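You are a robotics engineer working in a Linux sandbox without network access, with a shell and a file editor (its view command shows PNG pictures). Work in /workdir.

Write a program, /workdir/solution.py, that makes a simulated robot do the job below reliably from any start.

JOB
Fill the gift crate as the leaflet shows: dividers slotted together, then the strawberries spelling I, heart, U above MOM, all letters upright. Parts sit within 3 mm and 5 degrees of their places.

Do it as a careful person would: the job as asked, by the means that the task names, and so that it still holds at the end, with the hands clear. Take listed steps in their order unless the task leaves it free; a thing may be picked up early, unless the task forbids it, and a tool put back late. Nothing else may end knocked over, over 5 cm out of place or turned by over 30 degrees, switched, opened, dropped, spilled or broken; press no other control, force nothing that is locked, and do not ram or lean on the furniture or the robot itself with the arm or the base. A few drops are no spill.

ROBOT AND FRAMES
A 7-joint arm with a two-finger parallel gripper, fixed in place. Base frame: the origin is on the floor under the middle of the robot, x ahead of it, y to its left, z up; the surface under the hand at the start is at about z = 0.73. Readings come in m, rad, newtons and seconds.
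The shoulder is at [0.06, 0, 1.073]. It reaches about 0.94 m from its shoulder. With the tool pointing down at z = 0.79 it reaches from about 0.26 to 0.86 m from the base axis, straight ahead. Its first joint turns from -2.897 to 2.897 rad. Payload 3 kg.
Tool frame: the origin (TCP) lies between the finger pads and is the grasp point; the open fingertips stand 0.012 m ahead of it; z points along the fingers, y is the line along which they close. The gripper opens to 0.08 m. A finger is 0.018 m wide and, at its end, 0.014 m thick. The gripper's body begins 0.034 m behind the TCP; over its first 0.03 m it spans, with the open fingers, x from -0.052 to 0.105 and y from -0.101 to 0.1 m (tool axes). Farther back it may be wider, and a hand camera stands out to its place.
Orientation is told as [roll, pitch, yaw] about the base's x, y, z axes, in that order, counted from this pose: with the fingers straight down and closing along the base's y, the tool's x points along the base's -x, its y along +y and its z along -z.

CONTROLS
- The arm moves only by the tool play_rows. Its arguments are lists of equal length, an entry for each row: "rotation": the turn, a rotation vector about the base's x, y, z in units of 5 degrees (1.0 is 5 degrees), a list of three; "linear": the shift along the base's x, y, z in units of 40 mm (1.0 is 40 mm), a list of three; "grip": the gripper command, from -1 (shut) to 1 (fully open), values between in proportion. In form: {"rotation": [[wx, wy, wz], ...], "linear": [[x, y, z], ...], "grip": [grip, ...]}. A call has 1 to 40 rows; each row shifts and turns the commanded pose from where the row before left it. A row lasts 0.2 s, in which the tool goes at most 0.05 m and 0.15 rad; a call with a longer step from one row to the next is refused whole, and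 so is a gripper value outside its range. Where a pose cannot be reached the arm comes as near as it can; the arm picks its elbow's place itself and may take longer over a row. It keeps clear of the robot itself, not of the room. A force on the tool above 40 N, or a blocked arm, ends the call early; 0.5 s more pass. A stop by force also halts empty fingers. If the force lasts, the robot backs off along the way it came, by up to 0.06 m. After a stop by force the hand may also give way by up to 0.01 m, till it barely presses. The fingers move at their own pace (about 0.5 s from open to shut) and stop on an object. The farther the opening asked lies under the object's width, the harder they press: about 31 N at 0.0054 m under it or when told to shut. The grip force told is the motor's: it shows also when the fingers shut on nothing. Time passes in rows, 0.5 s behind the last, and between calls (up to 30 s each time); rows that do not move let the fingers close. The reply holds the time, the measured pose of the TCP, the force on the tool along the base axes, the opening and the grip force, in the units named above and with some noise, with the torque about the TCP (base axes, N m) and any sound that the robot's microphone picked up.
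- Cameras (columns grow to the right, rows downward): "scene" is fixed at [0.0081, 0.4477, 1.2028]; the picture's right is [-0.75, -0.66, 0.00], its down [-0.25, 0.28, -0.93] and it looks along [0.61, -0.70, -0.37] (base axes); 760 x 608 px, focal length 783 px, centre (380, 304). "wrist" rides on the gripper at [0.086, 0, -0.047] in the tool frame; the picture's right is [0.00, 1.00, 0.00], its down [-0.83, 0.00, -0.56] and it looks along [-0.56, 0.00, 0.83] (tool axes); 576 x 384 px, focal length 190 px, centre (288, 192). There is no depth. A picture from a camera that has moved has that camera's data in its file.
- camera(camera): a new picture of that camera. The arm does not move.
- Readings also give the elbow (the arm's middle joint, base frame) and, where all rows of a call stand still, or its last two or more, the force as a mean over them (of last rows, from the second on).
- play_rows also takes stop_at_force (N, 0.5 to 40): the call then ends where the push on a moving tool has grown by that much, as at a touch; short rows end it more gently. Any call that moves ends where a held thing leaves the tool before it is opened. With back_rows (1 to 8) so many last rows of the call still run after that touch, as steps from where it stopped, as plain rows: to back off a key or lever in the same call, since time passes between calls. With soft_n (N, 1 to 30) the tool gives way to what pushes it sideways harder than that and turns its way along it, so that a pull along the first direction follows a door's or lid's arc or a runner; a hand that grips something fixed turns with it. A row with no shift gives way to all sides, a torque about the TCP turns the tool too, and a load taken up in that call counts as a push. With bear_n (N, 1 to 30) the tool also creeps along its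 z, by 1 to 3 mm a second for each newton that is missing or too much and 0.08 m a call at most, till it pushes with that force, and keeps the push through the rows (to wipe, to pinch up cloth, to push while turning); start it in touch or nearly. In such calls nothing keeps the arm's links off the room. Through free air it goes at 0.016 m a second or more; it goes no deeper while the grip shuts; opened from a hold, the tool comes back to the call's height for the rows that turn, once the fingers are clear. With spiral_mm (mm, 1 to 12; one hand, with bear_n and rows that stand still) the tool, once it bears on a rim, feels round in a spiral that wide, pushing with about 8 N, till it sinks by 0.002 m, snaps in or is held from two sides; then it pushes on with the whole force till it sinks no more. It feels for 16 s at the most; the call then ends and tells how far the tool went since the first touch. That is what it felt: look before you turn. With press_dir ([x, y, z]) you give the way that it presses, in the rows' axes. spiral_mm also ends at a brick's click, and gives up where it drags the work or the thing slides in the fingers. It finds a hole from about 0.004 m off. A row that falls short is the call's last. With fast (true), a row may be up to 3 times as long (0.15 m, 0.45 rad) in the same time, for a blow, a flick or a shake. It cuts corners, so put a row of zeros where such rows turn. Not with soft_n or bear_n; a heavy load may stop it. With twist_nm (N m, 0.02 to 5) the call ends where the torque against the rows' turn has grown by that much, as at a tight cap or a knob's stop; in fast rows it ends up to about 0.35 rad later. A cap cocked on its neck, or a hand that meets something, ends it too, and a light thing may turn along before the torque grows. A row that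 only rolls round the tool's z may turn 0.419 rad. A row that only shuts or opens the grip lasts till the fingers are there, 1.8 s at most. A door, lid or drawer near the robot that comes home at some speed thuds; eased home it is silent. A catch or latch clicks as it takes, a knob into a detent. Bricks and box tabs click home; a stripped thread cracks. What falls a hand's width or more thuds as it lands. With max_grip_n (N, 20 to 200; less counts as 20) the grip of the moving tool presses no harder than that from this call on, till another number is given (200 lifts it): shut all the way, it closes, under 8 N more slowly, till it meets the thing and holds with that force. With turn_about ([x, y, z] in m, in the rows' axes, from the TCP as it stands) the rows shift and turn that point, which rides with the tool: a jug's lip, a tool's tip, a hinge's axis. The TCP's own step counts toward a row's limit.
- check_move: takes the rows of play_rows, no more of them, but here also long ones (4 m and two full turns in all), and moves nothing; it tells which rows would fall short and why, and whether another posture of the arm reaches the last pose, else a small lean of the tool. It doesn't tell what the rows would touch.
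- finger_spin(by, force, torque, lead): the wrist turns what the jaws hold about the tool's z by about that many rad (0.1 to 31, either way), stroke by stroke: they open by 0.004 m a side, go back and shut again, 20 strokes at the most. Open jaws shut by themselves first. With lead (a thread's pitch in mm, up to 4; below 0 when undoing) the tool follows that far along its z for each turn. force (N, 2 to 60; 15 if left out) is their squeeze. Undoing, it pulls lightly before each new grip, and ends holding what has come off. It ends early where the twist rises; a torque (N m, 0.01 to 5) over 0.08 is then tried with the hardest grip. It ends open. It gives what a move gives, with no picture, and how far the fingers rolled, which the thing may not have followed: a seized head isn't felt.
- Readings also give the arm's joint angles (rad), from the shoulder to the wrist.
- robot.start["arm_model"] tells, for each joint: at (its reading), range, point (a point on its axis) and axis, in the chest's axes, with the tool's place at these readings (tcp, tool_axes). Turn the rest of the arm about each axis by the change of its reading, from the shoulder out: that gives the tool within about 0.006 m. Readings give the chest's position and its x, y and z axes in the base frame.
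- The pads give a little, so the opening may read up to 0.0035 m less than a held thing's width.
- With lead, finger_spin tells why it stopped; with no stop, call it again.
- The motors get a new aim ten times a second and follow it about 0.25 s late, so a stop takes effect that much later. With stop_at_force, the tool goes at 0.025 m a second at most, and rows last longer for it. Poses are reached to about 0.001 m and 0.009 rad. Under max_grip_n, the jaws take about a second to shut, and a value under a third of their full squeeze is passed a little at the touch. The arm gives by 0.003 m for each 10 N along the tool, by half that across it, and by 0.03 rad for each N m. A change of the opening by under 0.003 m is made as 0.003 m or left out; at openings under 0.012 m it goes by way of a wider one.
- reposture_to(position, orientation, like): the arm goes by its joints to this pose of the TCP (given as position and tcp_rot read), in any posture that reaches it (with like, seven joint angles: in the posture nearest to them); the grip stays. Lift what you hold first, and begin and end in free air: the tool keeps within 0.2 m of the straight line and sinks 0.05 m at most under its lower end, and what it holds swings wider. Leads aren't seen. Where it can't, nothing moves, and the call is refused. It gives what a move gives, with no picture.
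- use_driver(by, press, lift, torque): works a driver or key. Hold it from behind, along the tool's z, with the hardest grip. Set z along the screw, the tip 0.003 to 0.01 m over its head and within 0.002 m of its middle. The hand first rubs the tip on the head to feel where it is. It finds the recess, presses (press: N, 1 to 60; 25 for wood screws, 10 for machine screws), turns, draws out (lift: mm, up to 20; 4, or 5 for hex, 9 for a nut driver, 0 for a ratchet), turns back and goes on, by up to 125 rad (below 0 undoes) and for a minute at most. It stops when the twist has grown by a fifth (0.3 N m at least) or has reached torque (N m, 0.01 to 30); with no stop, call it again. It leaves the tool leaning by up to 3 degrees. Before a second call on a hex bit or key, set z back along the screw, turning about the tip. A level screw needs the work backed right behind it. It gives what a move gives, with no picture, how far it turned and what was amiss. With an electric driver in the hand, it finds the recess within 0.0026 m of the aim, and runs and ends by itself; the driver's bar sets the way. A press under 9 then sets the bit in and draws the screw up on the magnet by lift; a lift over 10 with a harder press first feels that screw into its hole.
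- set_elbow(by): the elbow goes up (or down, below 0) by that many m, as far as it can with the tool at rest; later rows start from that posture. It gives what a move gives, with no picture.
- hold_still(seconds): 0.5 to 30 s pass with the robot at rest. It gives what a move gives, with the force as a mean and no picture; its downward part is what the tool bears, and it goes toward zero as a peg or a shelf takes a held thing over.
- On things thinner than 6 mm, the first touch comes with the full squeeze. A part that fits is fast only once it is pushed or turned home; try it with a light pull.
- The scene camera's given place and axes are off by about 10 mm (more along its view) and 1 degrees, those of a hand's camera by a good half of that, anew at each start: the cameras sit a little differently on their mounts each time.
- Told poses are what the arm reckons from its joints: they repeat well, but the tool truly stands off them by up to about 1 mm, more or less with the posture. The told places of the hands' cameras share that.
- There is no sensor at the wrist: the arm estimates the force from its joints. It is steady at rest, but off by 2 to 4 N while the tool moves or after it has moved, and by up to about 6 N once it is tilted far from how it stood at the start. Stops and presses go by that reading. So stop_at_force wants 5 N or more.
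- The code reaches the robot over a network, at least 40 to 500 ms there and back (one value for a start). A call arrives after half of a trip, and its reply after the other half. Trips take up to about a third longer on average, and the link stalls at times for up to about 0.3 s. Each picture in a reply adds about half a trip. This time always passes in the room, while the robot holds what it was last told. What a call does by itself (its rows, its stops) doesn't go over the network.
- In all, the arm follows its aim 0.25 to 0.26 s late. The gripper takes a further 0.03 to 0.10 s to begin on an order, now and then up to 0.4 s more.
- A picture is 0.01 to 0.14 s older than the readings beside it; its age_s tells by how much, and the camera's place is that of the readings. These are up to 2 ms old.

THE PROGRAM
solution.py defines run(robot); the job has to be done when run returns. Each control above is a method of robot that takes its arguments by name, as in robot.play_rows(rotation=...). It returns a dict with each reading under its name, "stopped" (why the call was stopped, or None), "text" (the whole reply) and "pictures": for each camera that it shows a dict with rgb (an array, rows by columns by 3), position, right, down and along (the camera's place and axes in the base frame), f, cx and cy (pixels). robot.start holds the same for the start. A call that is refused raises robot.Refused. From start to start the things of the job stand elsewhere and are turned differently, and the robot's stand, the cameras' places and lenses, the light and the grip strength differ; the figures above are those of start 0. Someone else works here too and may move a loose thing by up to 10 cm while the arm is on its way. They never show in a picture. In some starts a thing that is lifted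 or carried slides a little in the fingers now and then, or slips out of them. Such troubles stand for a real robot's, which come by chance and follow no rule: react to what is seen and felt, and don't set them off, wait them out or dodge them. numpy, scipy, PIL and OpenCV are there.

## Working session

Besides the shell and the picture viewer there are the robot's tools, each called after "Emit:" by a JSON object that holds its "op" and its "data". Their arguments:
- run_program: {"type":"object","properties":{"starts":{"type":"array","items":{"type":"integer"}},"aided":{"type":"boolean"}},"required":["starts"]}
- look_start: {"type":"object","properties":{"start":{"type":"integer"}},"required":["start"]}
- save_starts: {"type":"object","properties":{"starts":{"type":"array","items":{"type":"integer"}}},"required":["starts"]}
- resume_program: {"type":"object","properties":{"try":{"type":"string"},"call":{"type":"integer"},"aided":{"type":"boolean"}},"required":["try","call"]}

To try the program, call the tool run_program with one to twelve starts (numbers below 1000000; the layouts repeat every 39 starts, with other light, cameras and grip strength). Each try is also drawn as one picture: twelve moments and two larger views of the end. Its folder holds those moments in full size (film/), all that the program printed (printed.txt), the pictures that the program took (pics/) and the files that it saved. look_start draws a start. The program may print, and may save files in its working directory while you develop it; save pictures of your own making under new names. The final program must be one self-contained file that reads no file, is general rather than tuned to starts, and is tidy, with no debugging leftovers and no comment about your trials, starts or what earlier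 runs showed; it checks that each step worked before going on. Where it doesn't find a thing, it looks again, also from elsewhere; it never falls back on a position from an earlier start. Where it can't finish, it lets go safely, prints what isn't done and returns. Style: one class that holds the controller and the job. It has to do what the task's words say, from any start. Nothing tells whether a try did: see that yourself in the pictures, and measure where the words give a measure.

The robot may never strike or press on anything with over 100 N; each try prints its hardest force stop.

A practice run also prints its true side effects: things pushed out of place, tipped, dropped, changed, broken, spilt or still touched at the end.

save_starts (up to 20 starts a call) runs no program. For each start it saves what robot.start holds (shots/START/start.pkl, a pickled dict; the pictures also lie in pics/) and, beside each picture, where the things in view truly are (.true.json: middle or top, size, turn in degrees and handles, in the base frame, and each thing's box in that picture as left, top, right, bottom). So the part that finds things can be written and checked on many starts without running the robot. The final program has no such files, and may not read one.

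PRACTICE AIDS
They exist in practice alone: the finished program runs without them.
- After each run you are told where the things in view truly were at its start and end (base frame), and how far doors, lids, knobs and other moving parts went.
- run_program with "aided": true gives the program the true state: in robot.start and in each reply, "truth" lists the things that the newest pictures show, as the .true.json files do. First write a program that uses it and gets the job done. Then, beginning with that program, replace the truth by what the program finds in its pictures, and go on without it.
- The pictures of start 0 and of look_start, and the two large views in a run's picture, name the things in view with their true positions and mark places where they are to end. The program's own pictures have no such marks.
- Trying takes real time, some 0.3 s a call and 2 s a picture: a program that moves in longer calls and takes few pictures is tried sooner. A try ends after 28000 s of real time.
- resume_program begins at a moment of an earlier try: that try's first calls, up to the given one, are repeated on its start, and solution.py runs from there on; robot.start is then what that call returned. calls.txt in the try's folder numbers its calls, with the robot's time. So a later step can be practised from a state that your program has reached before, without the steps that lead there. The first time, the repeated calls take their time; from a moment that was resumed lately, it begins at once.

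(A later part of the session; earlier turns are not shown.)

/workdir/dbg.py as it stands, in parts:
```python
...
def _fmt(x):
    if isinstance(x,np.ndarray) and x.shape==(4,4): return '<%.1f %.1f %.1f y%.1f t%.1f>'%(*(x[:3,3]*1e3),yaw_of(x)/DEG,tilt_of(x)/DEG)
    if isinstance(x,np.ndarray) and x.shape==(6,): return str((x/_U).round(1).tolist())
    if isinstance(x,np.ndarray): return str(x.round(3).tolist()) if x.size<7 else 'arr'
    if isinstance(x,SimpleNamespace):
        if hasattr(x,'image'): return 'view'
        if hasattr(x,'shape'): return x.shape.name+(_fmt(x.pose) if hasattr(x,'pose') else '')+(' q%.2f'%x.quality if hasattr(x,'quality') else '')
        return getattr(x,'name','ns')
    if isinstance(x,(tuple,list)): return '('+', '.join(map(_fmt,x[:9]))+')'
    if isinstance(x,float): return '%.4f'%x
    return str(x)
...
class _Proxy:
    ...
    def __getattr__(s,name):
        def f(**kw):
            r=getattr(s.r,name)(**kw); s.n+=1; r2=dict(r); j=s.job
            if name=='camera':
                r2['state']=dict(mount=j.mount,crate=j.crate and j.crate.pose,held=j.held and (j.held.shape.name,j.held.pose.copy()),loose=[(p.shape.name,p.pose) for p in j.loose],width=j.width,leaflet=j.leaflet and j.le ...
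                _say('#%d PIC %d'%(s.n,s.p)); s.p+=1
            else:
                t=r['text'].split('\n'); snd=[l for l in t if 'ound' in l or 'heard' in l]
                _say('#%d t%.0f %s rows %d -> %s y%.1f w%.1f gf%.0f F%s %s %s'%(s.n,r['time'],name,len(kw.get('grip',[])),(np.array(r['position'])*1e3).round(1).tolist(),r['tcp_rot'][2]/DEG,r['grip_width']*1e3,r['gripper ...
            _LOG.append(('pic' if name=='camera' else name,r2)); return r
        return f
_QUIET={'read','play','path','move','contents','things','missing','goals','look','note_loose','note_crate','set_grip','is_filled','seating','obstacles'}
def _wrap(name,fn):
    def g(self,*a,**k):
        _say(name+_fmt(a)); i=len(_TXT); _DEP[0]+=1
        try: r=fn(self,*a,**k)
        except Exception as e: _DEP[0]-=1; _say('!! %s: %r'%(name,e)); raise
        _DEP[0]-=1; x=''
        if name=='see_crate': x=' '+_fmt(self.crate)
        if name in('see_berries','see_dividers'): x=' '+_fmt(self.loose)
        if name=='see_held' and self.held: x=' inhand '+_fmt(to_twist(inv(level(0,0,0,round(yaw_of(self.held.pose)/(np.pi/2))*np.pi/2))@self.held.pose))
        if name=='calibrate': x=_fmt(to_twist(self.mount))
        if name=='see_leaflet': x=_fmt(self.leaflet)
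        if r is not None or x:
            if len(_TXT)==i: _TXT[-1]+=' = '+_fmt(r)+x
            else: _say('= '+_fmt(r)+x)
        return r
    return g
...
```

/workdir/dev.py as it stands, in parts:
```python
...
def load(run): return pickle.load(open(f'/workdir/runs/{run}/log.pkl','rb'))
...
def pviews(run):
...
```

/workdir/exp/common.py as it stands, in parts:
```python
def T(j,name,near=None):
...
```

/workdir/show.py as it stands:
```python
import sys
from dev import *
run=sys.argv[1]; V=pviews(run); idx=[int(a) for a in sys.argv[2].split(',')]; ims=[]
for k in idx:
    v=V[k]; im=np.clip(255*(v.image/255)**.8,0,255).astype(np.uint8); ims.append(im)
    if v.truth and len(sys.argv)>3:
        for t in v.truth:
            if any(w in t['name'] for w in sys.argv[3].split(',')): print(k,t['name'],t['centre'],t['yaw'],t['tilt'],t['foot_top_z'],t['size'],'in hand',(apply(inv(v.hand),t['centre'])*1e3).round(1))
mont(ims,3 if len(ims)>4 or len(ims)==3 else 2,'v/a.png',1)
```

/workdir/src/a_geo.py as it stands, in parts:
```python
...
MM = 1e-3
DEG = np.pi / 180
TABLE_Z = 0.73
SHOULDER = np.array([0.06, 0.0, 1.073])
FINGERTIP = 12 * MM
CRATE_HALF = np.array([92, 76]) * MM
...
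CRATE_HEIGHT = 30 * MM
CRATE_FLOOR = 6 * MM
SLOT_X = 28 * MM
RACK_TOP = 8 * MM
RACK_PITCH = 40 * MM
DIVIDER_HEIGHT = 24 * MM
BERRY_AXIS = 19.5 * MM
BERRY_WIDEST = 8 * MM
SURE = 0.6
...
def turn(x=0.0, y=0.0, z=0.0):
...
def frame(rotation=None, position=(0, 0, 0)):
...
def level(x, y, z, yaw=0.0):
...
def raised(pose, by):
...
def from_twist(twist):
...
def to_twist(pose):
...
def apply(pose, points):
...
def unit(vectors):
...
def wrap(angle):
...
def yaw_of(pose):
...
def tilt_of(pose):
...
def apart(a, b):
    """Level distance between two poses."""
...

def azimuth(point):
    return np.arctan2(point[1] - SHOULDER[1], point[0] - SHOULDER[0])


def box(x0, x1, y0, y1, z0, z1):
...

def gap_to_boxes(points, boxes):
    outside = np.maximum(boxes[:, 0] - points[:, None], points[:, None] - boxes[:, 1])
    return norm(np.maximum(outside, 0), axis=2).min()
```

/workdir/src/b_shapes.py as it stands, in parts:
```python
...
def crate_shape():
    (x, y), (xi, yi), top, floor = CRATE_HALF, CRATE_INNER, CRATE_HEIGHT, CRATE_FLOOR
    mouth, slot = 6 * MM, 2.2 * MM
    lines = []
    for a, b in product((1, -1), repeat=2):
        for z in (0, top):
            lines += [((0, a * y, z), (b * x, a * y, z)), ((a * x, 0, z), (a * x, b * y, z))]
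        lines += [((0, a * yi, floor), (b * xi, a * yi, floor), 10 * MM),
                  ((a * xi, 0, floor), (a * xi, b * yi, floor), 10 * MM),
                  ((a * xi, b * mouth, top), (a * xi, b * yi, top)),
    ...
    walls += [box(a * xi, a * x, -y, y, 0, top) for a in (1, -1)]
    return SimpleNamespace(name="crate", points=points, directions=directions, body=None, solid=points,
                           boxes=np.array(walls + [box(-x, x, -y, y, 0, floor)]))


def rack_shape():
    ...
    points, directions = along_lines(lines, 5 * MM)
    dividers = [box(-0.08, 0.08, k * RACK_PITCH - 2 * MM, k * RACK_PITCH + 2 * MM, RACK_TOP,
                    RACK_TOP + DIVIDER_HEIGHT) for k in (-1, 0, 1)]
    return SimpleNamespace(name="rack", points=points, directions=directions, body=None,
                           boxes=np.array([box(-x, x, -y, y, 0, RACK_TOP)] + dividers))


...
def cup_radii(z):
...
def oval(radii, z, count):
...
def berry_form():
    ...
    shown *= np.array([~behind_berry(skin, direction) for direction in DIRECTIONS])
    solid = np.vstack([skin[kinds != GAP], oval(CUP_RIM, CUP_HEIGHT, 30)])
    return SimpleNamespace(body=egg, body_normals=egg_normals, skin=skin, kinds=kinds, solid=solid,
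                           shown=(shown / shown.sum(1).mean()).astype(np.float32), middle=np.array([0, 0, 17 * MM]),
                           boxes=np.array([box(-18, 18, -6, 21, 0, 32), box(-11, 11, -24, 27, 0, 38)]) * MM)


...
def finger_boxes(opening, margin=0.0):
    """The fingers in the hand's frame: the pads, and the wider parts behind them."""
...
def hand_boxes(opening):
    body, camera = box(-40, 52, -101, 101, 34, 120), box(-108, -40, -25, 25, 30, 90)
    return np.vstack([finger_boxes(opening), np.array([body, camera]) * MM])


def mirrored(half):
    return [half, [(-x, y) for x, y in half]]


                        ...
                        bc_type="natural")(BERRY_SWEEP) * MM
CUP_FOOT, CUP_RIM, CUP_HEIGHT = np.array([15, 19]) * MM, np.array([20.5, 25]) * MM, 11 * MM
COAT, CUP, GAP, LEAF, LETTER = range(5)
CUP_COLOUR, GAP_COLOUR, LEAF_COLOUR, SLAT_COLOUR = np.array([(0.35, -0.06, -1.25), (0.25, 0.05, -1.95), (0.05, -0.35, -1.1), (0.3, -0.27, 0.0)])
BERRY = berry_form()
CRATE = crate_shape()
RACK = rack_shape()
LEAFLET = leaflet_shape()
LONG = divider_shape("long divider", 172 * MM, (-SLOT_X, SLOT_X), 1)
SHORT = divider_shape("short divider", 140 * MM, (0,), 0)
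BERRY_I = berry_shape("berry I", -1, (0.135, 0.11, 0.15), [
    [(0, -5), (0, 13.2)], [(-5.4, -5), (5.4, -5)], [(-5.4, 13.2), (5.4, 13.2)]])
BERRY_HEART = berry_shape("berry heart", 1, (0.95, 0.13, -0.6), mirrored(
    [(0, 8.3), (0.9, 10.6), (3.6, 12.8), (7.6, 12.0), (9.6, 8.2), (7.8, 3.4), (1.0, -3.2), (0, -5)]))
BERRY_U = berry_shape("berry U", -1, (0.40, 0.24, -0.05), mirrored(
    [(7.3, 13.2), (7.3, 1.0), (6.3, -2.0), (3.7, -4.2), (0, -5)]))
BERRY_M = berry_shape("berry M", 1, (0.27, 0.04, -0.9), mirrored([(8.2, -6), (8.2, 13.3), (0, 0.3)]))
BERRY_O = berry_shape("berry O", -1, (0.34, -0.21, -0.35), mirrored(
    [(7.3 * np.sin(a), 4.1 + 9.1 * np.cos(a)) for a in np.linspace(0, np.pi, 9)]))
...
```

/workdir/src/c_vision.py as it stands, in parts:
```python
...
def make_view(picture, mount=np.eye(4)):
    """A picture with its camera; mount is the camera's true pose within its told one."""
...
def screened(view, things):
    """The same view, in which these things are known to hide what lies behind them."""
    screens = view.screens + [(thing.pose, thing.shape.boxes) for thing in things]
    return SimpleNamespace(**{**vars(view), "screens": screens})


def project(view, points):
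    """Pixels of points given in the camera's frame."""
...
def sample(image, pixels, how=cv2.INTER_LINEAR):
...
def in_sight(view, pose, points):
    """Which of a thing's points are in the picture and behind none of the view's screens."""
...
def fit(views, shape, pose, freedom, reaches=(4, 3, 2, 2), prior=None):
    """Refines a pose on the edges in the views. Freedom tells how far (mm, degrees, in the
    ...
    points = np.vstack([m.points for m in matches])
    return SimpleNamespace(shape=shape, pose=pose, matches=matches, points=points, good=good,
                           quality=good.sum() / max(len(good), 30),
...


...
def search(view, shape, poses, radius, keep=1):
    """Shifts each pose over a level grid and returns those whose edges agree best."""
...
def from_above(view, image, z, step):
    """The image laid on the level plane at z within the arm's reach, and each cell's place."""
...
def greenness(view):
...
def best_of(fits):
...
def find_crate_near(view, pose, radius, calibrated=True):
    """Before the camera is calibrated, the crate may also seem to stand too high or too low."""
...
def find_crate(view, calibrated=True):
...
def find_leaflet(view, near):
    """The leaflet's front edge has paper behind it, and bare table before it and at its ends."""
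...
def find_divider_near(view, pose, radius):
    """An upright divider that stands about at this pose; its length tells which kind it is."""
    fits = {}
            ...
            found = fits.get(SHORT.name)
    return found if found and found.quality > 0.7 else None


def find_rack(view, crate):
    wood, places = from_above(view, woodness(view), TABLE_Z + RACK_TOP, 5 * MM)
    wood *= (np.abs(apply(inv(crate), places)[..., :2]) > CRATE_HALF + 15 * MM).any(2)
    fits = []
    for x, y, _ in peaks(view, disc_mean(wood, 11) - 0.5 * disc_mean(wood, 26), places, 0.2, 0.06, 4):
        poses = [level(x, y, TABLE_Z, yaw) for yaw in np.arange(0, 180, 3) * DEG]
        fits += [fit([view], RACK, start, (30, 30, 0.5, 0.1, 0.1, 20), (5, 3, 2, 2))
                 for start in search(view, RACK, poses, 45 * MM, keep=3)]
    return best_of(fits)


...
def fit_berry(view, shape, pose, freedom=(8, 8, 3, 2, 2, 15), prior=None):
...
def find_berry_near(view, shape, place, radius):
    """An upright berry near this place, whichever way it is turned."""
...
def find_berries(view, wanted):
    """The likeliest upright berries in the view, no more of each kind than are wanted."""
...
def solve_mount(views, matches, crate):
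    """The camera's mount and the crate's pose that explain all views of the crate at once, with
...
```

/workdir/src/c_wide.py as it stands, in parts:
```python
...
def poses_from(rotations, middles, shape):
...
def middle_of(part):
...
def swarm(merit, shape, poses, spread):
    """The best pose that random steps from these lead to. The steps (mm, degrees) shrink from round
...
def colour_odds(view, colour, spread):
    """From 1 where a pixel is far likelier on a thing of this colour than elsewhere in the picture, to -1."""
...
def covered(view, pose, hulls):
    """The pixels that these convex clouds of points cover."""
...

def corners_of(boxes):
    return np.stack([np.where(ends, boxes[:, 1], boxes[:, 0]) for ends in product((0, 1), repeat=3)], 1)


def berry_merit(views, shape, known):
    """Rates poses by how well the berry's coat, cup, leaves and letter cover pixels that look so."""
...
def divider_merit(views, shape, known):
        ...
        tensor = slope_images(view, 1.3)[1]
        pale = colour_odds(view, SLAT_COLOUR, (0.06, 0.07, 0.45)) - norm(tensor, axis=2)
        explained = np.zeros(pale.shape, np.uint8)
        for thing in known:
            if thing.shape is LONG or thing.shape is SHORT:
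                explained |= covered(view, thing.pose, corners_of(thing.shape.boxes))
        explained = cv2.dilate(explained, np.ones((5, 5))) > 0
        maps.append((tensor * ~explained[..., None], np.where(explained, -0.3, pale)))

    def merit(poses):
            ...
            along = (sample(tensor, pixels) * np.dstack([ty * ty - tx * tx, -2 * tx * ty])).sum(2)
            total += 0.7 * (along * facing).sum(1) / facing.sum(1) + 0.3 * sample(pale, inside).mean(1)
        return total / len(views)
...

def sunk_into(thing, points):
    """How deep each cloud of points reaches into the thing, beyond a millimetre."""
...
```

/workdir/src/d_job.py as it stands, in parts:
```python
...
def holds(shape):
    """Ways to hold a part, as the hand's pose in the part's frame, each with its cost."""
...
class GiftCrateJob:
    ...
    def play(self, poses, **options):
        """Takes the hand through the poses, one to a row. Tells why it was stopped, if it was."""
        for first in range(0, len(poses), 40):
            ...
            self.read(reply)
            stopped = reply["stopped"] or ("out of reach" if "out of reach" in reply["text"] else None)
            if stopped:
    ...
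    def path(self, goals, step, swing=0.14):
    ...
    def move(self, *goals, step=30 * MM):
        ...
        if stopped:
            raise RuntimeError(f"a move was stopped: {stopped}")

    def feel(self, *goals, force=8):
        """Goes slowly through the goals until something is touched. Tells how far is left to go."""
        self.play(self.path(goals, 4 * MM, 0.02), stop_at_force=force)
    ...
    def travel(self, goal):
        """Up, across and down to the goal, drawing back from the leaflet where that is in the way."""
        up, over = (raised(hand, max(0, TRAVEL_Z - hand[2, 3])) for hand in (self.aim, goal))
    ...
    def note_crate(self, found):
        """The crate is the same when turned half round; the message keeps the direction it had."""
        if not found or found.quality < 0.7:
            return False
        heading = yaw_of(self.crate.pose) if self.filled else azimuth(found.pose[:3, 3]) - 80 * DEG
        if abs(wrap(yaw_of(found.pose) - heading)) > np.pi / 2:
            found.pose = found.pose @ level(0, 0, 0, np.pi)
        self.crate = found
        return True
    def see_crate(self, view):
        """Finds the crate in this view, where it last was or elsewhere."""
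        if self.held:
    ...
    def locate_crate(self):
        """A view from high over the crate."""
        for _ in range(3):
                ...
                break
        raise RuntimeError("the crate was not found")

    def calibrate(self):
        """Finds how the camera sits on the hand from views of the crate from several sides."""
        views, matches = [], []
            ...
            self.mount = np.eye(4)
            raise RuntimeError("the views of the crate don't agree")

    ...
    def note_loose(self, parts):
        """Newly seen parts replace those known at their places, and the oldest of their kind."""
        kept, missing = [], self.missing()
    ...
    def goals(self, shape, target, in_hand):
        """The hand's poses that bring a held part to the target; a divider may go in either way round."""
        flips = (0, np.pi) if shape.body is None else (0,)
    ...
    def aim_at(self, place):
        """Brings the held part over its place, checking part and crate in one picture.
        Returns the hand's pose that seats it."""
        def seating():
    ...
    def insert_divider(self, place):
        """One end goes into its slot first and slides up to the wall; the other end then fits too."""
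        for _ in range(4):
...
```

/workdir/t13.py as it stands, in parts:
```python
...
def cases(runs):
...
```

```bash
cd /workdir; grep -n -B3 "40 N\|passed its" runs/010_start3/trace.txt | cut -c1-170 | head -24; cat lay.py; ls shots | wc -l; grep -n -B14 "met something" runs/018_start16/trace.txt | cut -c1-200 | head -40
```

```text
265-      see_dividers(view) = None ()
266-      look_over([0.624, -0.205, 1.073], 0.9700)
267-        travel(<623.8 -205.2 970.0 y40.0 t0.0>)
268:          #84 t170 play_rows rows 11 -> [615.6, -206.2, 968.1] y10.7 w34.1 gf0 F[0.0, 2.0, 2.0] stopped in row 7: the force on the tool passed its limit at  
269:        !! travel: RuntimeError('a move was stopped: stopped in row 7: the force on the tool passed its limit at 40 N (the readings are from after the stop); the comm
270:      !! look_over: RuntimeError('a move was stopped: stopped in row 7: the force on the tool passed its limit at 40 N (the readings are from after the stop); the com
271:    !! survey: RuntimeError('a move was stopped: stopped in row 7: the force on the tool passed its limit at 40 N (the readings are from after the stop); the commande
272:  !! fill: RuntimeError('a move was stopped: stopped in row 7: the force on the tool passed its limit at 40 N (the readings are from after the stop); the commanded po
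--
306-      see_dividers(view) = None ()
307-      look_over([0.624, -0.205, 1.073], 0.9700)
308-        travel(<623.8 -205.2 970.0 y40.0 t0.0>)
309:          #95 t195 play_rows rows 11 -> [617.0, -207.1, 967.8] y9.0 w46.1 gf0 F[2.0, 1.0, 3.0] stopped in row 7: the force on the tool passed its limit at  
310:        !! travel: RuntimeError('a move was stopped: stopped in row 7: the force on the tool passed its limit at 40 N (the readings are from after the stop); the comm
311:      !! look_over: RuntimeError('a move was stopped: stopped in row 7: the force on the tool passed its limit at 40 N (the readings are from after the stop); the com
312:    !! survey: RuntimeError('a move was stopped: stopped in row 7: the force on the tool passed its limit at 40 N (the readings are from after the stop); the commande
313:  !! fill: RuntimeError('a move was stopped: stopped in row 7: the force on the tool passed its limit at 40 N (the readings are from after the stop); the commanded po
--
347-      see_dividers(view) = None ()
348-      look_over([0.624, -0.205, 1.073], 0.9700)
349-        travel(<623.8 -205.2 970.0 y40.0 t0.0>)
350:          #106 t221 play_rows rows 11 -> [616.8, -207.0, 967.4] y10.4 w58.1 gf0 F[2.0, 0.0, 1.0] stopped in row 7: the force on the tool passed its limit at  
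351:        !! travel: RuntimeError('a move was stopped: stopped in row 7: the force on the tool passed its limit at 41 N (the readings are from after the stop); the comm
352:      !! look_over: RuntimeError('a move was stopped: stopped in row 7: the force on the tool passed its limit at 41 N (the readings are from after the stop); the com
import json,pickle,numpy as np,cv2
tiles=[]
for i in range(40):
    s=pickle.load(open(f'shots/{i}/start.pkl','rb'))
    T={}
    for c in ('scene','wrist'):
        for t in json.load(open(f'shots/{i}/pics/000_{c}.true.json'))['things']:
            T[(t['name'],tuple(t['centre']))]=t
    im=np.full((330,300,3),255,np.uint8)
    def px(p): return (int(170-p[1]*180),int(260-p[0]*220*180/220))
    cv2.circle(im,px([0,0]),10,(0,0,0),1); cv2.circle(im,px([0.06,0]),int(.8*180),(200,200,200),1)
    cv2.circle(im,px(s['position']),3,(0,0,255),-1)
    cv2.circle(im,px(s['pictures']['scene']['position']),3,(255,0,0),-1)
    rs=[];o=''
    for t in T.values():
        a=np.radians(t['yaw']);R=np.array([[np.cos(a),-np.sin(a)],[np.sin(a),np.cos(a)]])
        P=[np.array(t['centre'][:2])+R@(np.array(k)*t['size'][:2]/2) for k in ([1,1],[1,-1],[-1,-1],[-1,1])]
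        cv2.polylines(im,[np.array([px(p) for p in P])],True,(0,0,0) if 'straw' not in t['name'] else (0,0,200),1)
        if 'straw' in t['name']: rs.append(np.hypot(t['centre'][0]-.06,t['centre'][1]))
        if t['name'] in('gift crate','long divider','crate leaflet'): o+=f" {t['name'][:8]} {t['centre']} {t['yaw']}"
        if t['tilt']!=0: print('TILT',t)
    print(i,len(T),len(rs),'rmax %.3f'%max(rs),o)
    cv2.putText(im,str(i),(5,20),0,.6,(0,0,0))
    tiles.append(im[50:290])
cv2.imwrite('v/a.png',np.vstack([np.hstack(tiles[i*7:i*7+7]+[tiles[0]*0]*(7-len(tiles[i*7:i*7+7]))) for i in range(6)]))
40
289-    #107 t247 play_rows rows 25 -> [672.9, 388.9, 840.0] y-47.8 w79.7 gf0 F[2.0, -0.0, -0.0]  
290-  #108 PIC 35
291-= view
292-take(berry M<599.0 205.3 731.8 y15.0 t0.7> q0.86, <479.4 357.7 735.5 y12.3 t0.1>)
293-  plan_hold(berry M<599.0 205.3 731.8 y15.0 t0.7> q0.86, <479.4 357.7 735.5 y12.3 t0.1>) = (<597.0 213.0 758.8 y105.0 t0.0>, True)
294-  travel(<597.0 213.0 806.8 y105.0 t0.0>)
295-    #109 t254 play_rows rows 23 -> [596.6, 213.2, 806.6] y105.0 w51.6 gf0 F[-0.0, 1.0, 0.0]  
296-  #110 PIC 36
297-  see_part(view, berry M<599.0 205.3 731.8 y15.0 t0.7> q0.86) = berry M<603.7 203.8 730.6 y13.6 t0.7> q0.96
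298-  plan_hold(berry M<603.7 203.8 730.6 y13.6 t0.7> q0.86, <479.4 357.7 735.5 y12.3 t0.1>) = (<601.8 211.6 757.6 y103.6 t0.0>, True)
299-  #111 t258 play_rows rows 3 -> [601.9, 211.6, 787.2] y103.6 w51.6 gf0 F[0.0, -0.0, 1.0]  
300-  feel(<601.8 211.6 757.6 y103.6 t0.0>)
301-    #112 t260 play_rows rows 8 -> [602.5, 211.2, 778.0] y103.6 w51.6 gf0 F[2.0, -1.0, 1.0] stopped in row 5: the force on the tool changed by as much a 
302-  = 0.0204
303:!! take: RuntimeError('the fingers met something over the berry M')
--
338-    #128 t296 play_rows rows 25 -> [634.5, 331.9, 840.4] y-50.0 w79.8 gf0 F[2.0, -1.0, -0.0]  
339-  #129 PIC 41
340-= view
341-take(berry M<603.7 203.8 730.6 y13.6 t0.7> q0.86, <588.8 381.6 735.2 y12.3 t0.1>)
342-  plan_hold(berry M<603.7 203.8 730.6 y13.6 t0.7> q0.86, <588.8 381.6 735.2 y12.3 t0.1>) = (<601.8 211.6 757.6 y103.6 t0.0>, True)
343-  travel(<601.8 211.6 805.6 y103.6 t0.0>)
344-    #130 t304 play_rows rows 23 -> [602.1, 212.2, 805.6] y103.4 w49.3 gf0 F[1.0, 0.0, 0.0]  
345-  #131 PIC 42
346-  see_part(view, berry M<603.7 203.8 730.6 y13.6 t0.7> q0.86) = berry M<603.7 203.9 730.9 y13.7 t0.5> q0.89
347-  plan_hold(berry M<603.7 203.9 730.9 y13.7 t0.5> q0.86, <588.8 381.6 735.2 y12.3 t0.1>) = (<601.8 211.7 757.9 y103.7 t0.0>, True)
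348-  #132 t307 play_rows rows 3 -> [602.1, 212.2, 788.0] y103.8 w49.3 gf0 F[-0.0, -1.0, 0.0]  
349-  feel(<601.8 211.7 757.9 y103.7 t0.0>)
350-    #133 t309 play_rows rows 8 -> [602.8, 212.1, 772.7] y103.8 w49.2 gf0 F[0.0, -2.0, 2.0] stopped in row 6: the force on the tool changed by as much a 
351-  = 0.0148
352:!! take: RuntimeError('the fingers met something over the berry M')
```

```bash
cd /workdir; cat > t17.py <<'E'
from dev import *
L=load('010_start3'); n=0
for t,r in L[1:]:
    n+=1
    if 80<=n<=85 and t!='pic': print(n,r['position'],r['tcp_rot'],{k:v for k,v in r.items() if 'joint' in k or 'elbow' in k}); 
    if n==84: print(r['text'])
print(L[0][1]['arm_model'])
print([ (t['name'],t['centre'],t['yaw'],t['size']) for t in [r for t,r in L[:84] if r.get('truth')][-1]['truth']])
V=pviews('018_start16'); print([ (t['name'],t['centre'],t['yaw'],t['size']) for t in V[36].truth])
E
python t17.py; python show.py 018_start16 36,42
```

```text
80 [0.6503, 0.104, 0.9695] [0.0, -0.002, 1.222] {'joint angles': [0.363, 0.269, -0.199, 1.995, 0.07, 0.883, -1.094], 'elbow': [0.2171, 0.0419, 1.3559], "joints allow a turn about the tool's z of": [3.665, -2.618]}
82 [0.6236, -0.2055, 0.9696] [0.003, -0.002, -0.348] {'joint angles': [0.178, 0.311, -0.56, 1.99, 0.215, 0.897, -0.147], 'elbow': [0.2279, -0.0139, 1.3532], "joints allow a turn about the tool's z of": [2.618, -3.665]}
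84 [0.6156, -0.2062, 0.9681] [-0.023, -0.045, 0.187] {'joint angles': [0.11, 0.257, -0.483, 2.063, 0.169, 0.808, -0.658], 'elbow': [0.214, -0.022, 1.36], "joints allow a turn about the tool's z of": [3.142, -2.967]}
time: 169.9
position: [0.6156, -0.2062, 0.9681]
tcp_rot: [-0.023, -0.045, 0.187]
force: [0.0, 1.7, 2.4]
wrist_torque: [-0.26, -0.05, -0.23]
grip_width: 0.0341
gripper_force: 0.1
joint angles: [0.11, 0.257, -0.483, 2.063, 0.169, 0.808, -0.658]
elbow: [0.214, -0.022, 1.36]
joints allow a turn about the tool's z of: [3.142, -2.967]
chest position: [-0.0001, 0.0002, 1.0733]
chest axes: [[1.0, 0.0, 0.0002], [0.0, 1.0, -0.0001], [-0.0002, 0.0001, 1.0]]
stops so far: 1, the hardest at 40 N
stopped in row 7: the force on the tool passed its limit at 40 N (the readings are from after the stop); the commanded pose is now the measured one
85 [0.6158, -0.2064, 0.9675] [-0.016, -0.032, 0.195] {'joint angles': [0.106, 0.265, -0.482, 2.049, 0.169, 0.829, -0.667], 'elbow': [0.2161, -0.0221, 1.359], "joints allow a turn about the tool's z of": [3.142, -2.967]}
{'at': [1.25908, -0.24208, 0.01117, 2.36981, 0.00332, 1.01351, 1.26833], 'range': [[-2.86234, 2.86234], [-1.72788, 1.72788], [-2.86234, 2.86234], [0.10472, 3.03687], [-2.86234, 2.86234], [-0.57596, 3.12414], [-3.64774, 2.07694]], 'point': [[0.06, 0.0, 0.0], [0.06, 0.0, 0.0], [0.0368, -0.0721, 0.3068], [0.0605, 0.0044, 0.3266], [0.1703, 0.3573, 0.1936], [0.1703, 0.3573, 0.1936], [0.1965, 0.4413, 0.0866]], 'axis': [[0.0, 0.0, 1.0], [-0.9518, 0.3067, 0.0], [-0.0735, -0.2282, 0.9708], [-0.9551, 0.2964, -0.0027], [0.2529, 0.8103, -0.5286], [-0.9545, 0.2981, 0.0002], [-0.0001, 0.0004, -1.0]], 'slides': [False, False, False, False, False, False, False], 'tcp': [0.1965, 0.4413, -0.0134], 'tool_axes': [[-1.0, 0.0003, 0.0001], [0.0003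, 1.0, 0.0004], [-0.0001, 0.0004, -1.0]]}
[('gift crate', [0.491, 0.4, 0.745], -132.0, [0.184, 0.152, 0.03]), ('long divider', [0.492, 0.4, 0.748], -132.0, [0.172, 0.004, 0.024]), ('short divider', [0.389, 0.486, 0.748], -39.0, [0.14, 0.004, 0.024]), ('short divider', [0.473, 0.379, 0.748], -42.0, [0.14, 0.004, 0.024]), ('white letter strawberry', [0.704, 0.183, 0.753], -46.0, [0.042, 0.054, 0.038]), ('red heart strawberry', [0.606, 0.305, 0.753], -80.0, [0.042, 0.054, 0.038]), ('pink letter strawberry', [0.704, 0.344, 0.752], -52.0, [0.042, 0.054, 0.037]), ('brown letter strawberry', [0.739, 0.283, 0.753], -72.0, [0.042, 0.054, 0.038]), ('beige letter strawberry', [0.773, 0.223, 0.753], -38.0, [0.042, 0.054, 0.038]), ('brown letter strawberry', [0.669, 0.243, 0.753], -55.0, [0.042, 0.054, 0.038])]
[('gift crate', [0.527, 0.404, 0.745], -167.0, [0.184, 0.152, 0.03]), ('long divider', [0.527, 0.404, 0.748], -167.0, [0.172, 0.004, 0.024]), ('short divider', [0.5, 0.397, 0.748], -77.0, [0.14, 0.004, 0.024]), ('short divider', [0.554, 0.41, 0.748], -77.0, [0.14, 0.004, 0.024]), ('white letter strawberry', [0.644, 0.241, 0.753], -27.0, [0.042, 0.054, 0.038]), ('red heart strawberry', [0.653, 0.157, 0.75], -41.0, [0.042, 0.054, 0.038]), ('pink letter strawberry', [0.672, 0.389, 0.745], -166.0, [0.042, 0.054, 0.037]), ('brown letter strawberry', [0.759, 0.27, 0.753], -57.0, [0.042, 0.054, 0.038]), ('beige letter strawberry', [0.807, 0.221, 0.753], -23.0, [0.042, 0.054, 0.038]), ('brown letter strawberry', [0.603, 0.207, 0.749], 15.0, [0.042, 0.054, 0.038]), ('baking tray', [0.729, 0.241, 0.735], -45.0, [0.23, 0.18, 0.011]), ('crate leaflet', [0.751, 0.583, 0.863], -51.0, [0.42, 0.193, 0.265]), ('divider rack', [0.363, 0.586, 0.738], -52.0, [0.19, 0.12, 0.016])]
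```

View /workdir/v/a.png

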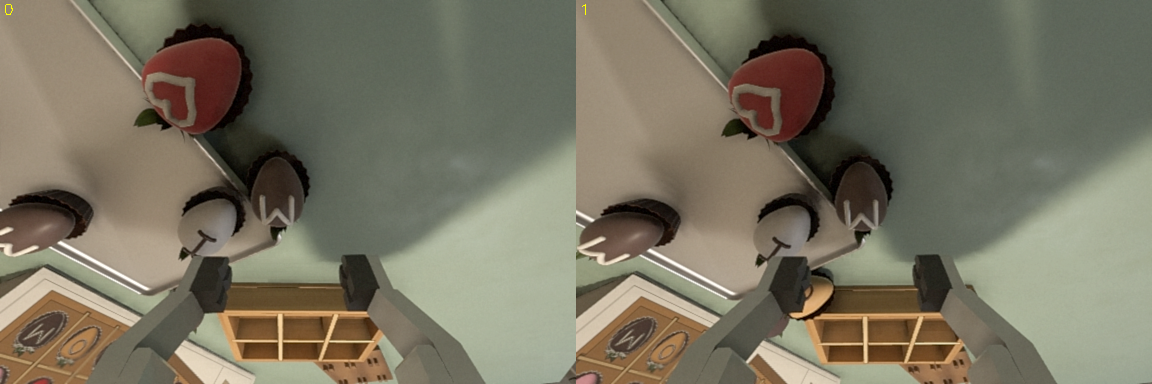

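```bash
cd /workdir; mkdir -p old; cp -r src old/src1; cat > t18.py <<'E'
from dev import *
from t13 import cases
res={(r,k):p for r,k,p in pickle.load(open('res_017.pkl','rb'))}
for run,k,sh,vs,at,t,known,e in cases(['017_start%d'%i for i in (2,7,9,12,14,16)]):
    P=res[(run,k)]; x=sh.length/2; face=np.array([(u,0,v*.024) for u in np.linspace(-x+.005,x-.005,12) for v in (.3,.7)]); o=[]
    for v in vs[:3]:
        px=project(v,apply(inv(v.pose)@P,face)); o.append(np.median(np.c_[sample(v.chroma,px),sample(v.light,px)],0).round(2))
    v=vs[0]; C=known[-1].pose; px=project(v,apply(inv(v.pose)@C,[(0,.071,.03),(.05,.071,.03),(-.05,-.071,.03),(.087,.03,.03),(-.087,.03,.03)])); px2=project(v,apply(inv(v.pose)@C,[(0,.03,.006),(.05,.03,.006),(-.05,-.03,.006),(0,-.03,.006)]))
    print(run[4:],t['tilt'],*o,'rim',np.median(np.c_[sample(v.chroma,px),sample(v.light,px)],0).round(2),'floor',np.median(np.c_[sample(v.chroma,px2),sample(v.light,px2)],0).round(2))
E
python t18.py; python - <<'E'
import sys; sys.path.insert(0,'/workdir')
from dev import *
V=pviews('017_start2'); v=V[-8]; r=[t for t in v.truth if 'rack' in t['name']]
for v in pviews('018_start9')[8:20]:
    pass
V=pviews('010_start1')
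for k,v in enumerate(V):
    r=[t for t in v.truth if 'rack' in t['name']]
    if k==16:
        R=level(*r[0]['centre'][:2],.73,r[0]['yaw']*DEG); x,y=np.meshgrid(np.arange(-110,110,.25)*MM,np.arange(-75,75,.25)*MM)
        out=[sample(v.image,project(v,apply(inv(v.pose)@R,np.dstack([x,y,0*x+z])))) for z in (.008,.016)]
        cv2.imwrite('/workdir/v/a.png',np.clip(255*(np.hstack(out)/255)**.7,0,255)[::2,::2,::-1])
E
```

```text
start2 15 [ 0.25 -0.2  -0.62] [ 0.25 -0.21 -0.49] [ 0.28 -0.19 -0.35] rim [ 0.37 -0.27 -0.57] floor [ 0.37 -0.28 -0.66]
start2 96 [ 0.24 -0.16 -0.2 ] [ 0.24 -0.13 -0.17] [ 0.24 -0.16 -0.24] rim [ 0.33 -0.23 -0.19] floor [ 0.36 -0.28 -0.43]
start7 10 [ 0.27 -0.18 -0.58] [ 0.27 -0.18 -0.5 ] [ 0.3  -0.25 -0.44] rim [ 0.37 -0.29 -0.13] floor [ 0.37 -0.29  0.02]
start7 84 [ 0.28 -0.22 -0.45] [ 0.29 -0.23 -0.36] [ 0.29 -0.22 -0.42] rim [ 0.38 -0.31 -0.13] floor [ 0.36 -0.31  0.02]
start7 90 [ 0.25 -0.18 -0.3 ] [ 0.26 -0.2  -0.06] [ 0.26 -0.16 -0.28] rim [ 0.26 -0.2  -0.3 ] floor [ 0.38 -0.28 -0.67]
start9 90 [ 0.28 -0.19 -0.29] [ 0.26 -0.21 -0.25] [ 0.27 -0.16 -0.25] rim [ 0.39 -0.29 -0.6 ] floor [ 0.37 -0.28 -0.67]
start9 98 [ 0.29 -0.21 -0.28] [ 0.27 -0.23 -0.21] [ 0.27 -0.17 -0.28] rim [ 0.38 -0.3  -0.58] floor [ 0.38 -0.27 -0.45]
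start9 0 [ 0.25 -0.15 -0.19] [ 0.25 -0.19 -0.28] [ 0.37 -0.33 -0.74] rim [ 0.38 -0.27 -0.6 ] floor [ 0.37 -0.28 -0.72]
start12 86 [ 0.27 -0.14 -0.32] [ 0.26 -0.16 -0.18] [ 0.25 -0.14 -0.16] rim [ 0.41 -0.32 -0.06] floor [ 0.38 -0.3  -0.01]
start12 101 [ 0.28 -0.17 -0.34] [ 0.28 -0.2  -0.19] [ 0.25 -0.09 -0.24] rim [ 0.39 -0.33 -0.11] floor [ 0.39 -0.33 -0.02]
start12 68 [ 0.23 -0.11 -0.18] [ 0.24 -0.13 -0.02] [ 0.23 -0.08 -0.18] rim [ 0.39 -0.32 -0.04] floor [ 0.39 -0.31 -0.01]
start14 89 [ 0.29 -0.18 -0.14] [ 0.27 -0.18 -0.06] [ 0.26 -0.14  0.01] rim [ 0.4  -0.29 -0.43] floor [ 0.38 -0.29 -0.49]
start14 19 [ 0.29 -0.23 -0.51] [ 0.28 -0.24 -0.45] [ 0.27 -0.15 -0.  ] rim [ 0.41 -0.3  -0.21] floor [ 0.39 -0.27 -0.35]
start14 90 [ 0.26 -0.17 -0.07] [ 0.26 -0.17 -0.03] [ 0.24 -0.13  0.04] rim [ 0.44 -0.35 -0.32] floor [ 0.42 -0.29 -0.44]
start16 14 [ 0.24 -0.16 -0.57] [ 0.23 -0.18 -0.36] [ 0.31 -0.26 -0.55] rim [ 0.38 -0.28 -0.12] floor [ 0.39 -0.3  -0.11]
start16 0 [ 0.25 -0.13 -0.49] [ 0.24 -0.12 -0.49] [ 0.31 -0.23 -0.51] rim [ 0.36 -0.23 -0.6 ] floor [ 0.36 -0.23 -0.79][ WARN:0@6.157] global loadsave.cpp:1063 imwrite_ Unsupported depth image for selected encoder is fallbacked to CV_8U.
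```

View /workdir/v/a.png

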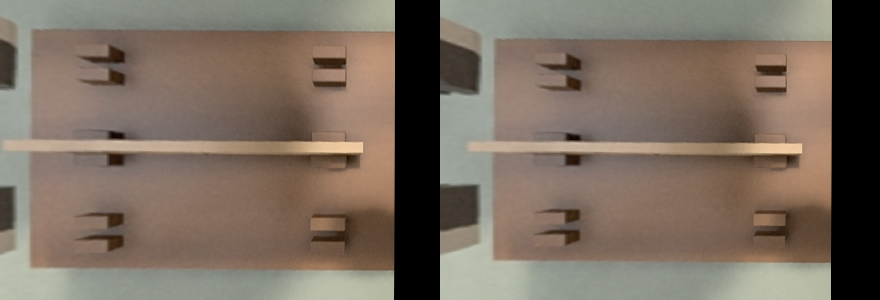

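```bash
cd /workdir; python - <<'E'
import re
def sub(f,a,b):
    s=open(f).read(); assert s.count(a)==1,(f,a,s.count(a)); open(f,'w').write(s.replace(a,b))
g='src/a_geo.py'
sub(g,'''

def gap_to_boxes(points, boxes):
    outside = np.maximum(boxes[:, 0] - points[:, None], points[:, None] - boxes[:, 1])
    return norm(np.maximum(outside, 0), axis=2).min()
''','''
def gap_to_boxes(points, boxes):
    """The least distance from any of the points to any of the boxes, below zero for a point inside."""
    outside = np.maximum(boxes[:, 0] - points[:, None], points[:, None] - boxes[:, 1])
    return (norm(np.maximum(outside, 0), axis=2) + np.minimum(outside.max(2), 0)).min()


def corners_of(boxes):
    return np.stack([np.where(ends, boxes[:, 1], boxes[:, 0]) for ends in product((0, 1), repeat=3)], 1)

''')
sub(g,'''def azimuth(point):''','''def swing_between(a, b):
    return norm(to_twist(inv(a) @ b)[3:])


def azimuth(point):''')
b='src/b_shapes.py'
sub(b,'''body=None, solid=points,
                           boxes=np.array(walls + [box(-x, x, -y, y, 0, floor)]))''','''body=None,
                           solid=points[points[:, 2] > floor], plate=box(-x, x, -y, y, 0, floor),
                           boxes=np.array(walls + [box(-x, x, -y, y, 0, floor)]))''')
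sub(b,'''    dividers = [box(-0.08, 0.08, k * RACK_PITCH - 2 * MM, k * RACK_PITCH + 2 * MM, RACK_TOP,
                    RACK_TOP + DIVIDER_HEIGHT) for k in (-1, 0, 1)]
    return SimpleNamespace(name="rack", points=points, directions=directions, body=None,
                           boxes=np.array([box(-x, x, -y, y, 0, RACK_TOP)] + dividers))''','''    cleats = [(side * u * MM, k * RACK_PITCH + v * MM, RACK_TOP + 8 * MM)
              for side, u, k, v in product((1, -1), (47, 55, 63), (-1, 0, 1), (-9, -3, 3, 9))]
    plate = box(-x, x, -y, y, 0, RACK_TOP)
    return SimpleNamespace(name="rack", points=points, directions=directions, body=None,
                           solid=np.array(cleats), plate=plate, boxes=np.array([plate]))''')
sub(b,'''    solid = np.vstack([skin[kinds != GAP], oval(CUP_RIM, CUP_HEIGHT, 30)])
''','''    solid = np.vstack([skin[kinds != GAP], oval(CUP_RIM, CUP_HEIGHT, 30)])
    hull = np.vstack([egg[1::2], leaves] + [oval(cup_radii(z), z, 40) for z in np.linspace(0, CUP_HEIGHT, 4)])
''')
sub(b,'kinds=kinds, solid=solid,','kinds=kinds, solid=solid, hull=hull,')
sub(b,'''    body, camera = box(-40, 52, -101, 101, 34, 120), box(-108, -40, -25, 25, 30, 90)
    return np.vstack([finger_boxes(opening), np.array([body, camera]) * MM])''','''    body, camera = box(-40, 52, -101, 101, 34, 120), box(-108, -40, -25, 25, 30, 90)
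    wrist = box(-70, 70, -70, 70, 120, 300)
    return np.vstack([finger_boxes(opening), np.array([body, camera, wrist]) * MM])''')
sub(b,'np.array([15, 19]) * MM','np.array([16, 20]) * MM')
sub(b,'''CUP_COLOUR, GAP_COLOUR, LEAF_COLOUR, SLAT_COLOUR = np.array([(0.35, -0.06, -1.25), (0.25, 0.05, -1.95), (0.05, -0.35, -1.1), (0.3, -0.27, 0.0)])''','''CUP_COLOUR, GAP_COLOUR = np.array([0.35, -0.06, -1.25]), np.array([0.25, 0.05, -1.95])
LEAF_COLOUR, SLAT_COLOUR = np.array([0.05, -0.35, -1.1]), np.array([0.26, -0.17, -0.25])''')
sub(b,'''def mirrored(half):''','''def thing(shape, pose, sure=True):
    return SimpleNamespace(shape=shape, pose=pose, sure=sure)


def is_divider(shape):
    return shape is LONG or shape is SHORT


def mirrored(half):''')
w='src/c_wide.py'
s=open(w).read()
s=s.replace('''def corners_of(boxes):
    return np.stack([np.where(ends, boxes[:, 1], boxes[:, 0]) for ends in product((0, 1), repeat=3)], 1)


''','')
s=s.replace('''        pale = colour_odds(view, SLAT_COLOUR, (0.06, 0.07, 0.45)) - norm(tensor, axis=2)
        explained = np.zeros(pale.shape, np.uint8)
        for thing in known:
            if thing.shape is LONG or thing.shape is SHORT:
                explained |= covered(view, thing.pose, corners_of(thing.shape.boxes))
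        explained = cv2.dilate(explained, np.ones((5, 5))) > 0
        maps.append((tensor * ~explained[..., None], np.where(explained, -0.3, pale)))
''','''        pale = colour_odds(view, SLAT_COLOUR, (0.04, 0.055, 0.45)) - 0.5 * norm(tensor, axis=2)
        explained = np.zeros(pale.shape, np.uint8)
        for other in known:
            if is_divider(other.shape) or other.shape is LEAFLET:
                explained |= covered(view, other.pose, corners_of(other.shape.boxes))
        explained = cv2.dilate(explained, np.ones((3, 3))) > 0
        maps.append((tensor * ~explained[..., None], np.where(explained, -0.3, pale)))
''')
s=s.replace("0.7 * (along * facing).sum(1) / facing.sum(1) + 0.3 * sample","0.6 * (along * facing).sum(1) / facing.sum(1) + 0.4 * sample")
s=s[:s.index('def sunk_into')]+'''def sunk_into(other, points):
    """How deep each cloud of points reaches into the other thing, beyond a millimetre."""
    local = apply(inv(other.pose), points).astype(np.float32)
    depth = 0
    for low, high in other.shape.boxes:
        inside = np.minimum(local - low, high - local)
        depth = np.maximum(depth, np.minimum(np.minimum(inside[..., 0], inside[..., 1]), inside[..., 2]).max(-1) - MM)
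    return depth


def pose_rating(views, shape, known):
    """Rates poses by the pictures, less what speaks against them: floating high, or lying within a solid."""
    merit = (divider_merit if is_divider(shape) else berry_merit)(views, shape, known)
    solids = [other for other in known if other.shape.body is None and other.shape is not LEAFLET]

    def rating(poses):
        points = shape.solid[::5] @ poses[:, :3, :3].transpose(0, 2, 1) + poses[:, None, :3, 3]
        lowest = points[..., 2].min(1) - TABLE_Z
        sunk = sum(sunk_into(other, points) for other in solids)
        return merit(poses) - 20 * np.abs(lowest - np.clip(lowest, -MM, 45 * MM)) - 40 * sunk
    return rating


def scattered(shape, near, radius):
    """Many poses, any way up, within the radius of a point."""
    chance, count = np.random.default_rng(0), 30000 if is_divider(shape) else 8000
    angle, distance = chance.uniform(0, 2 * np.pi, count), radius * np.sqrt(chance.random(count))
    middles = np.c_[near[0] + distance * np.cos(angle), near[1] + distance * np.sin(angle),
                    TABLE_Z + chance.uniform(2, 50, count) * MM]
    if is_divider(shape):
        angles = chance.uniform(-1, 1, (count, 3)) * [np.pi, 15 * DEG, np.pi]
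        return poses_from(Rotation.from_euler("xyz", angles), middles, shape)
    return poses_from(Rotation.random(count, chance), middles, shape)


def notch_contrast(views, shape, pose):
    """How much the places of a divider's notches differ from the wood beside them."""
    sides = np.unique(shape.notches * [1, 0, 1], axis=0)
    notches = np.c_[np.round(sides[:, 0] / SLOT_X) * SLOT_X, sides[:, 1:]]
    total = 0
    for view in views:
        camera = inv(view.pose) @ pose
        face_on = unit(inv(camera)[:3, 3] - notches)[:, 1]
        inside, beside = (sample(np.dstack([view.light, 2 * view.chroma]), project(view, apply(camera, points)))
                          for points in (notches, notches + 3.5 * (sides - notches)))
        total += np.mean(np.minimum(norm(inside - beside, axis=1), 0.5) * face_on ** 2 * in_sight(view, pose, notches))
    return total


def find_anyhow(views, guess, known, radius):
    """The likeliest pose of a part within the radius of the guessed one, whichever way up it lies."""
    shape, rating = guess.shape, pose_rating(views, guess.shape, known)
    screened_views = [screened(view, known) for view in views]

    def refined(pose):
        found = fit(screened_views, shape, pose, (4, 4, 4, 12, 12, 12), (5, 4, 3, 2, 2))
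        found.edges, found.merit = found.quality, rating(found.pose[None])[0]
        found.quality = (found.edges + found.merit) / 2
        return found

    found = refined(guess.pose)
    if found.edges < 0.8 or found.merit < 0.4:
        spread = (25, 8, 8, 40, 8, 8) if is_divider(shape) else (8, 8, 8, 35, 35, 35)
        rough = swarm(rating, shape, scattered(shape, middle_of(guess), radius), spread)
        found = best_of([found] + [refined(pose) for pose in rough])
    if is_divider(shape):
        flipped = found.pose @ frame(turn(x=np.pi), 2 * shape.middle)
        found.notch = [notch_contrast(screened_views, shape, pose) for pose in (found.pose, flipped)]
        if found.notch[1] > found.notch[0] + 0.05:
            found.pose = flipped
    found.sure = found.edges > 0.5 and found.merit > 0.2
    return found
'''
open(w,'w').write(s)
v='src/c_vision.py'
sub(v,'''    screens = view.screens + [(thing.pose, thing.shape.boxes) for thing in things]''','''    screens = view.screens + [(each.pose, each.shape.boxes) for each in things]''')
sub(v,'''pose=pose, matches=matches, points=points, good=good,''','''pose=pose, sure=True, matches=matches, points=points, good=good,''')
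sub(v,'''    return found if found and found.quality > 0.7 else None
''','''    if not found or found.quality < 0.7:
        return None
    top = [(x, 0, DIVIDER_HEIGHT - MM) for x in np.linspace(-0.45, 0.45, 15) * found.shape.length]
    chroma = sample(view.chroma, project(view, apply(inv(view.pose) @ found.pose, top)))
    return found if np.median(chroma[:, 0]) < SLAT_COLOUR[0] + 0.1 else None
''')
sub(v,'''    wood *= (np.abs(apply(inv(crate), places)[..., :2]) > CRATE_HALF + 15 * MM).any(2)
    fits = []
''','''    wood *= (np.abs(apply(inv(crate), places)[..., :2]) > CRATE_HALF + 15 * MM).any(2)
    fits = []
''')
sub(v,'''        fits += [fit([view], RACK, start, (30, 30, 0.5, 0.1, 0.1, 20), (5, 3, 2, 2))
                 for start in search(view, RACK, poses, 45 * MM, keep=3)]
    return best_of(fits)''','''        fits += [fit([screened(view, rack_slots(start))], RACK, start, (30, 30, 0.5, 0.1, 0.1, 20), (5, 3, 2, 2))
                 for start in search(view, RACK, poses, 45 * MM, keep=3)]
    return best_of(fits)''')
sub(v,'''def find_rack(view, crate):''','''def rack_slots(rack):
    return [thing(LONG, rack @ level(0, k * RACK_PITCH, RACK_TOP)) for k in (-1, 0, 1)]


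def find_rack(view, crate):''')
E
cat > src/d_plan.py <<'E'


# ---------------------------------------------------------------- what the arm can do

PLACES = [SimpleNamespace(shape=shape, within=level(x * MM, y * MM, CRATE_FLOOR, yaw * DEG))
          for shape, x, y, yaw in (
              (LONG, 0, 0, 0), (SHORT, -28, 0, 90), (SHORT, 28, 0, 90),
              (BERRY_I, -56, 34, 0), (BERRY_HEART, 0, 34, 0), (BERRY_U, 56, 34, 0),
              (BERRY_M, -56, -34, 0), (BERRY_O, 0, -34, 0), (BERRY_M, 56, -34, 0))]
EMPTY_PASS_Z = TABLE_Z + 76 * MM
LADEN_PASS_Z = TABLE_Z + 51 * MM
HOVER = 48 * MM
OPEN = 80 * MM
RELEASE_LEANS = np.array([turn(y=pitch * DEG) @ turn(x=roll * DEG)
                          for pitch in range(-35, 66, 5) for roll in range(-15, 16, 5)])

# How the fingers raise a divider that lies on the rim. Each step gives, in mm, the first pad's place from the
# divider's foot, the opening, and the height over the rim of the ledges behind the pads.
SCOOP = ((-6, 36, -3), (-2, 20, -3), (-2, 20, 9), (-2, 16, 12), (-2, 12, 15), (-2, 7, 16), (-2, 7, 28))


def wrist_turn(hand):
    """The hand's yaw as the last joint has to make it."""
    return wrap(yaw_of(hand) - azimuth(hand[:3, 3]) - 45 * DEG) + 45 * DEG


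def wrist_strain(hand):
    return abs(wrist_turn(hand) - 45 * DEG)


def reachable(hand, margin=6 * MM):
    axis = hand[:3, 2]
    flange = hand[:3, 3] + 0.207 * axis
    inward = SHOULDER - flange
    wrist = flange + 0.088 * unit(inward - axis * (inward @ axis))
    return 0.27 < norm(wrist - SHOULDER) < 0.7194 - margin and wrist_strain(hand) < 155 * DEG - tilt_of(hand) / 3


def between(start, goal, step, swing):
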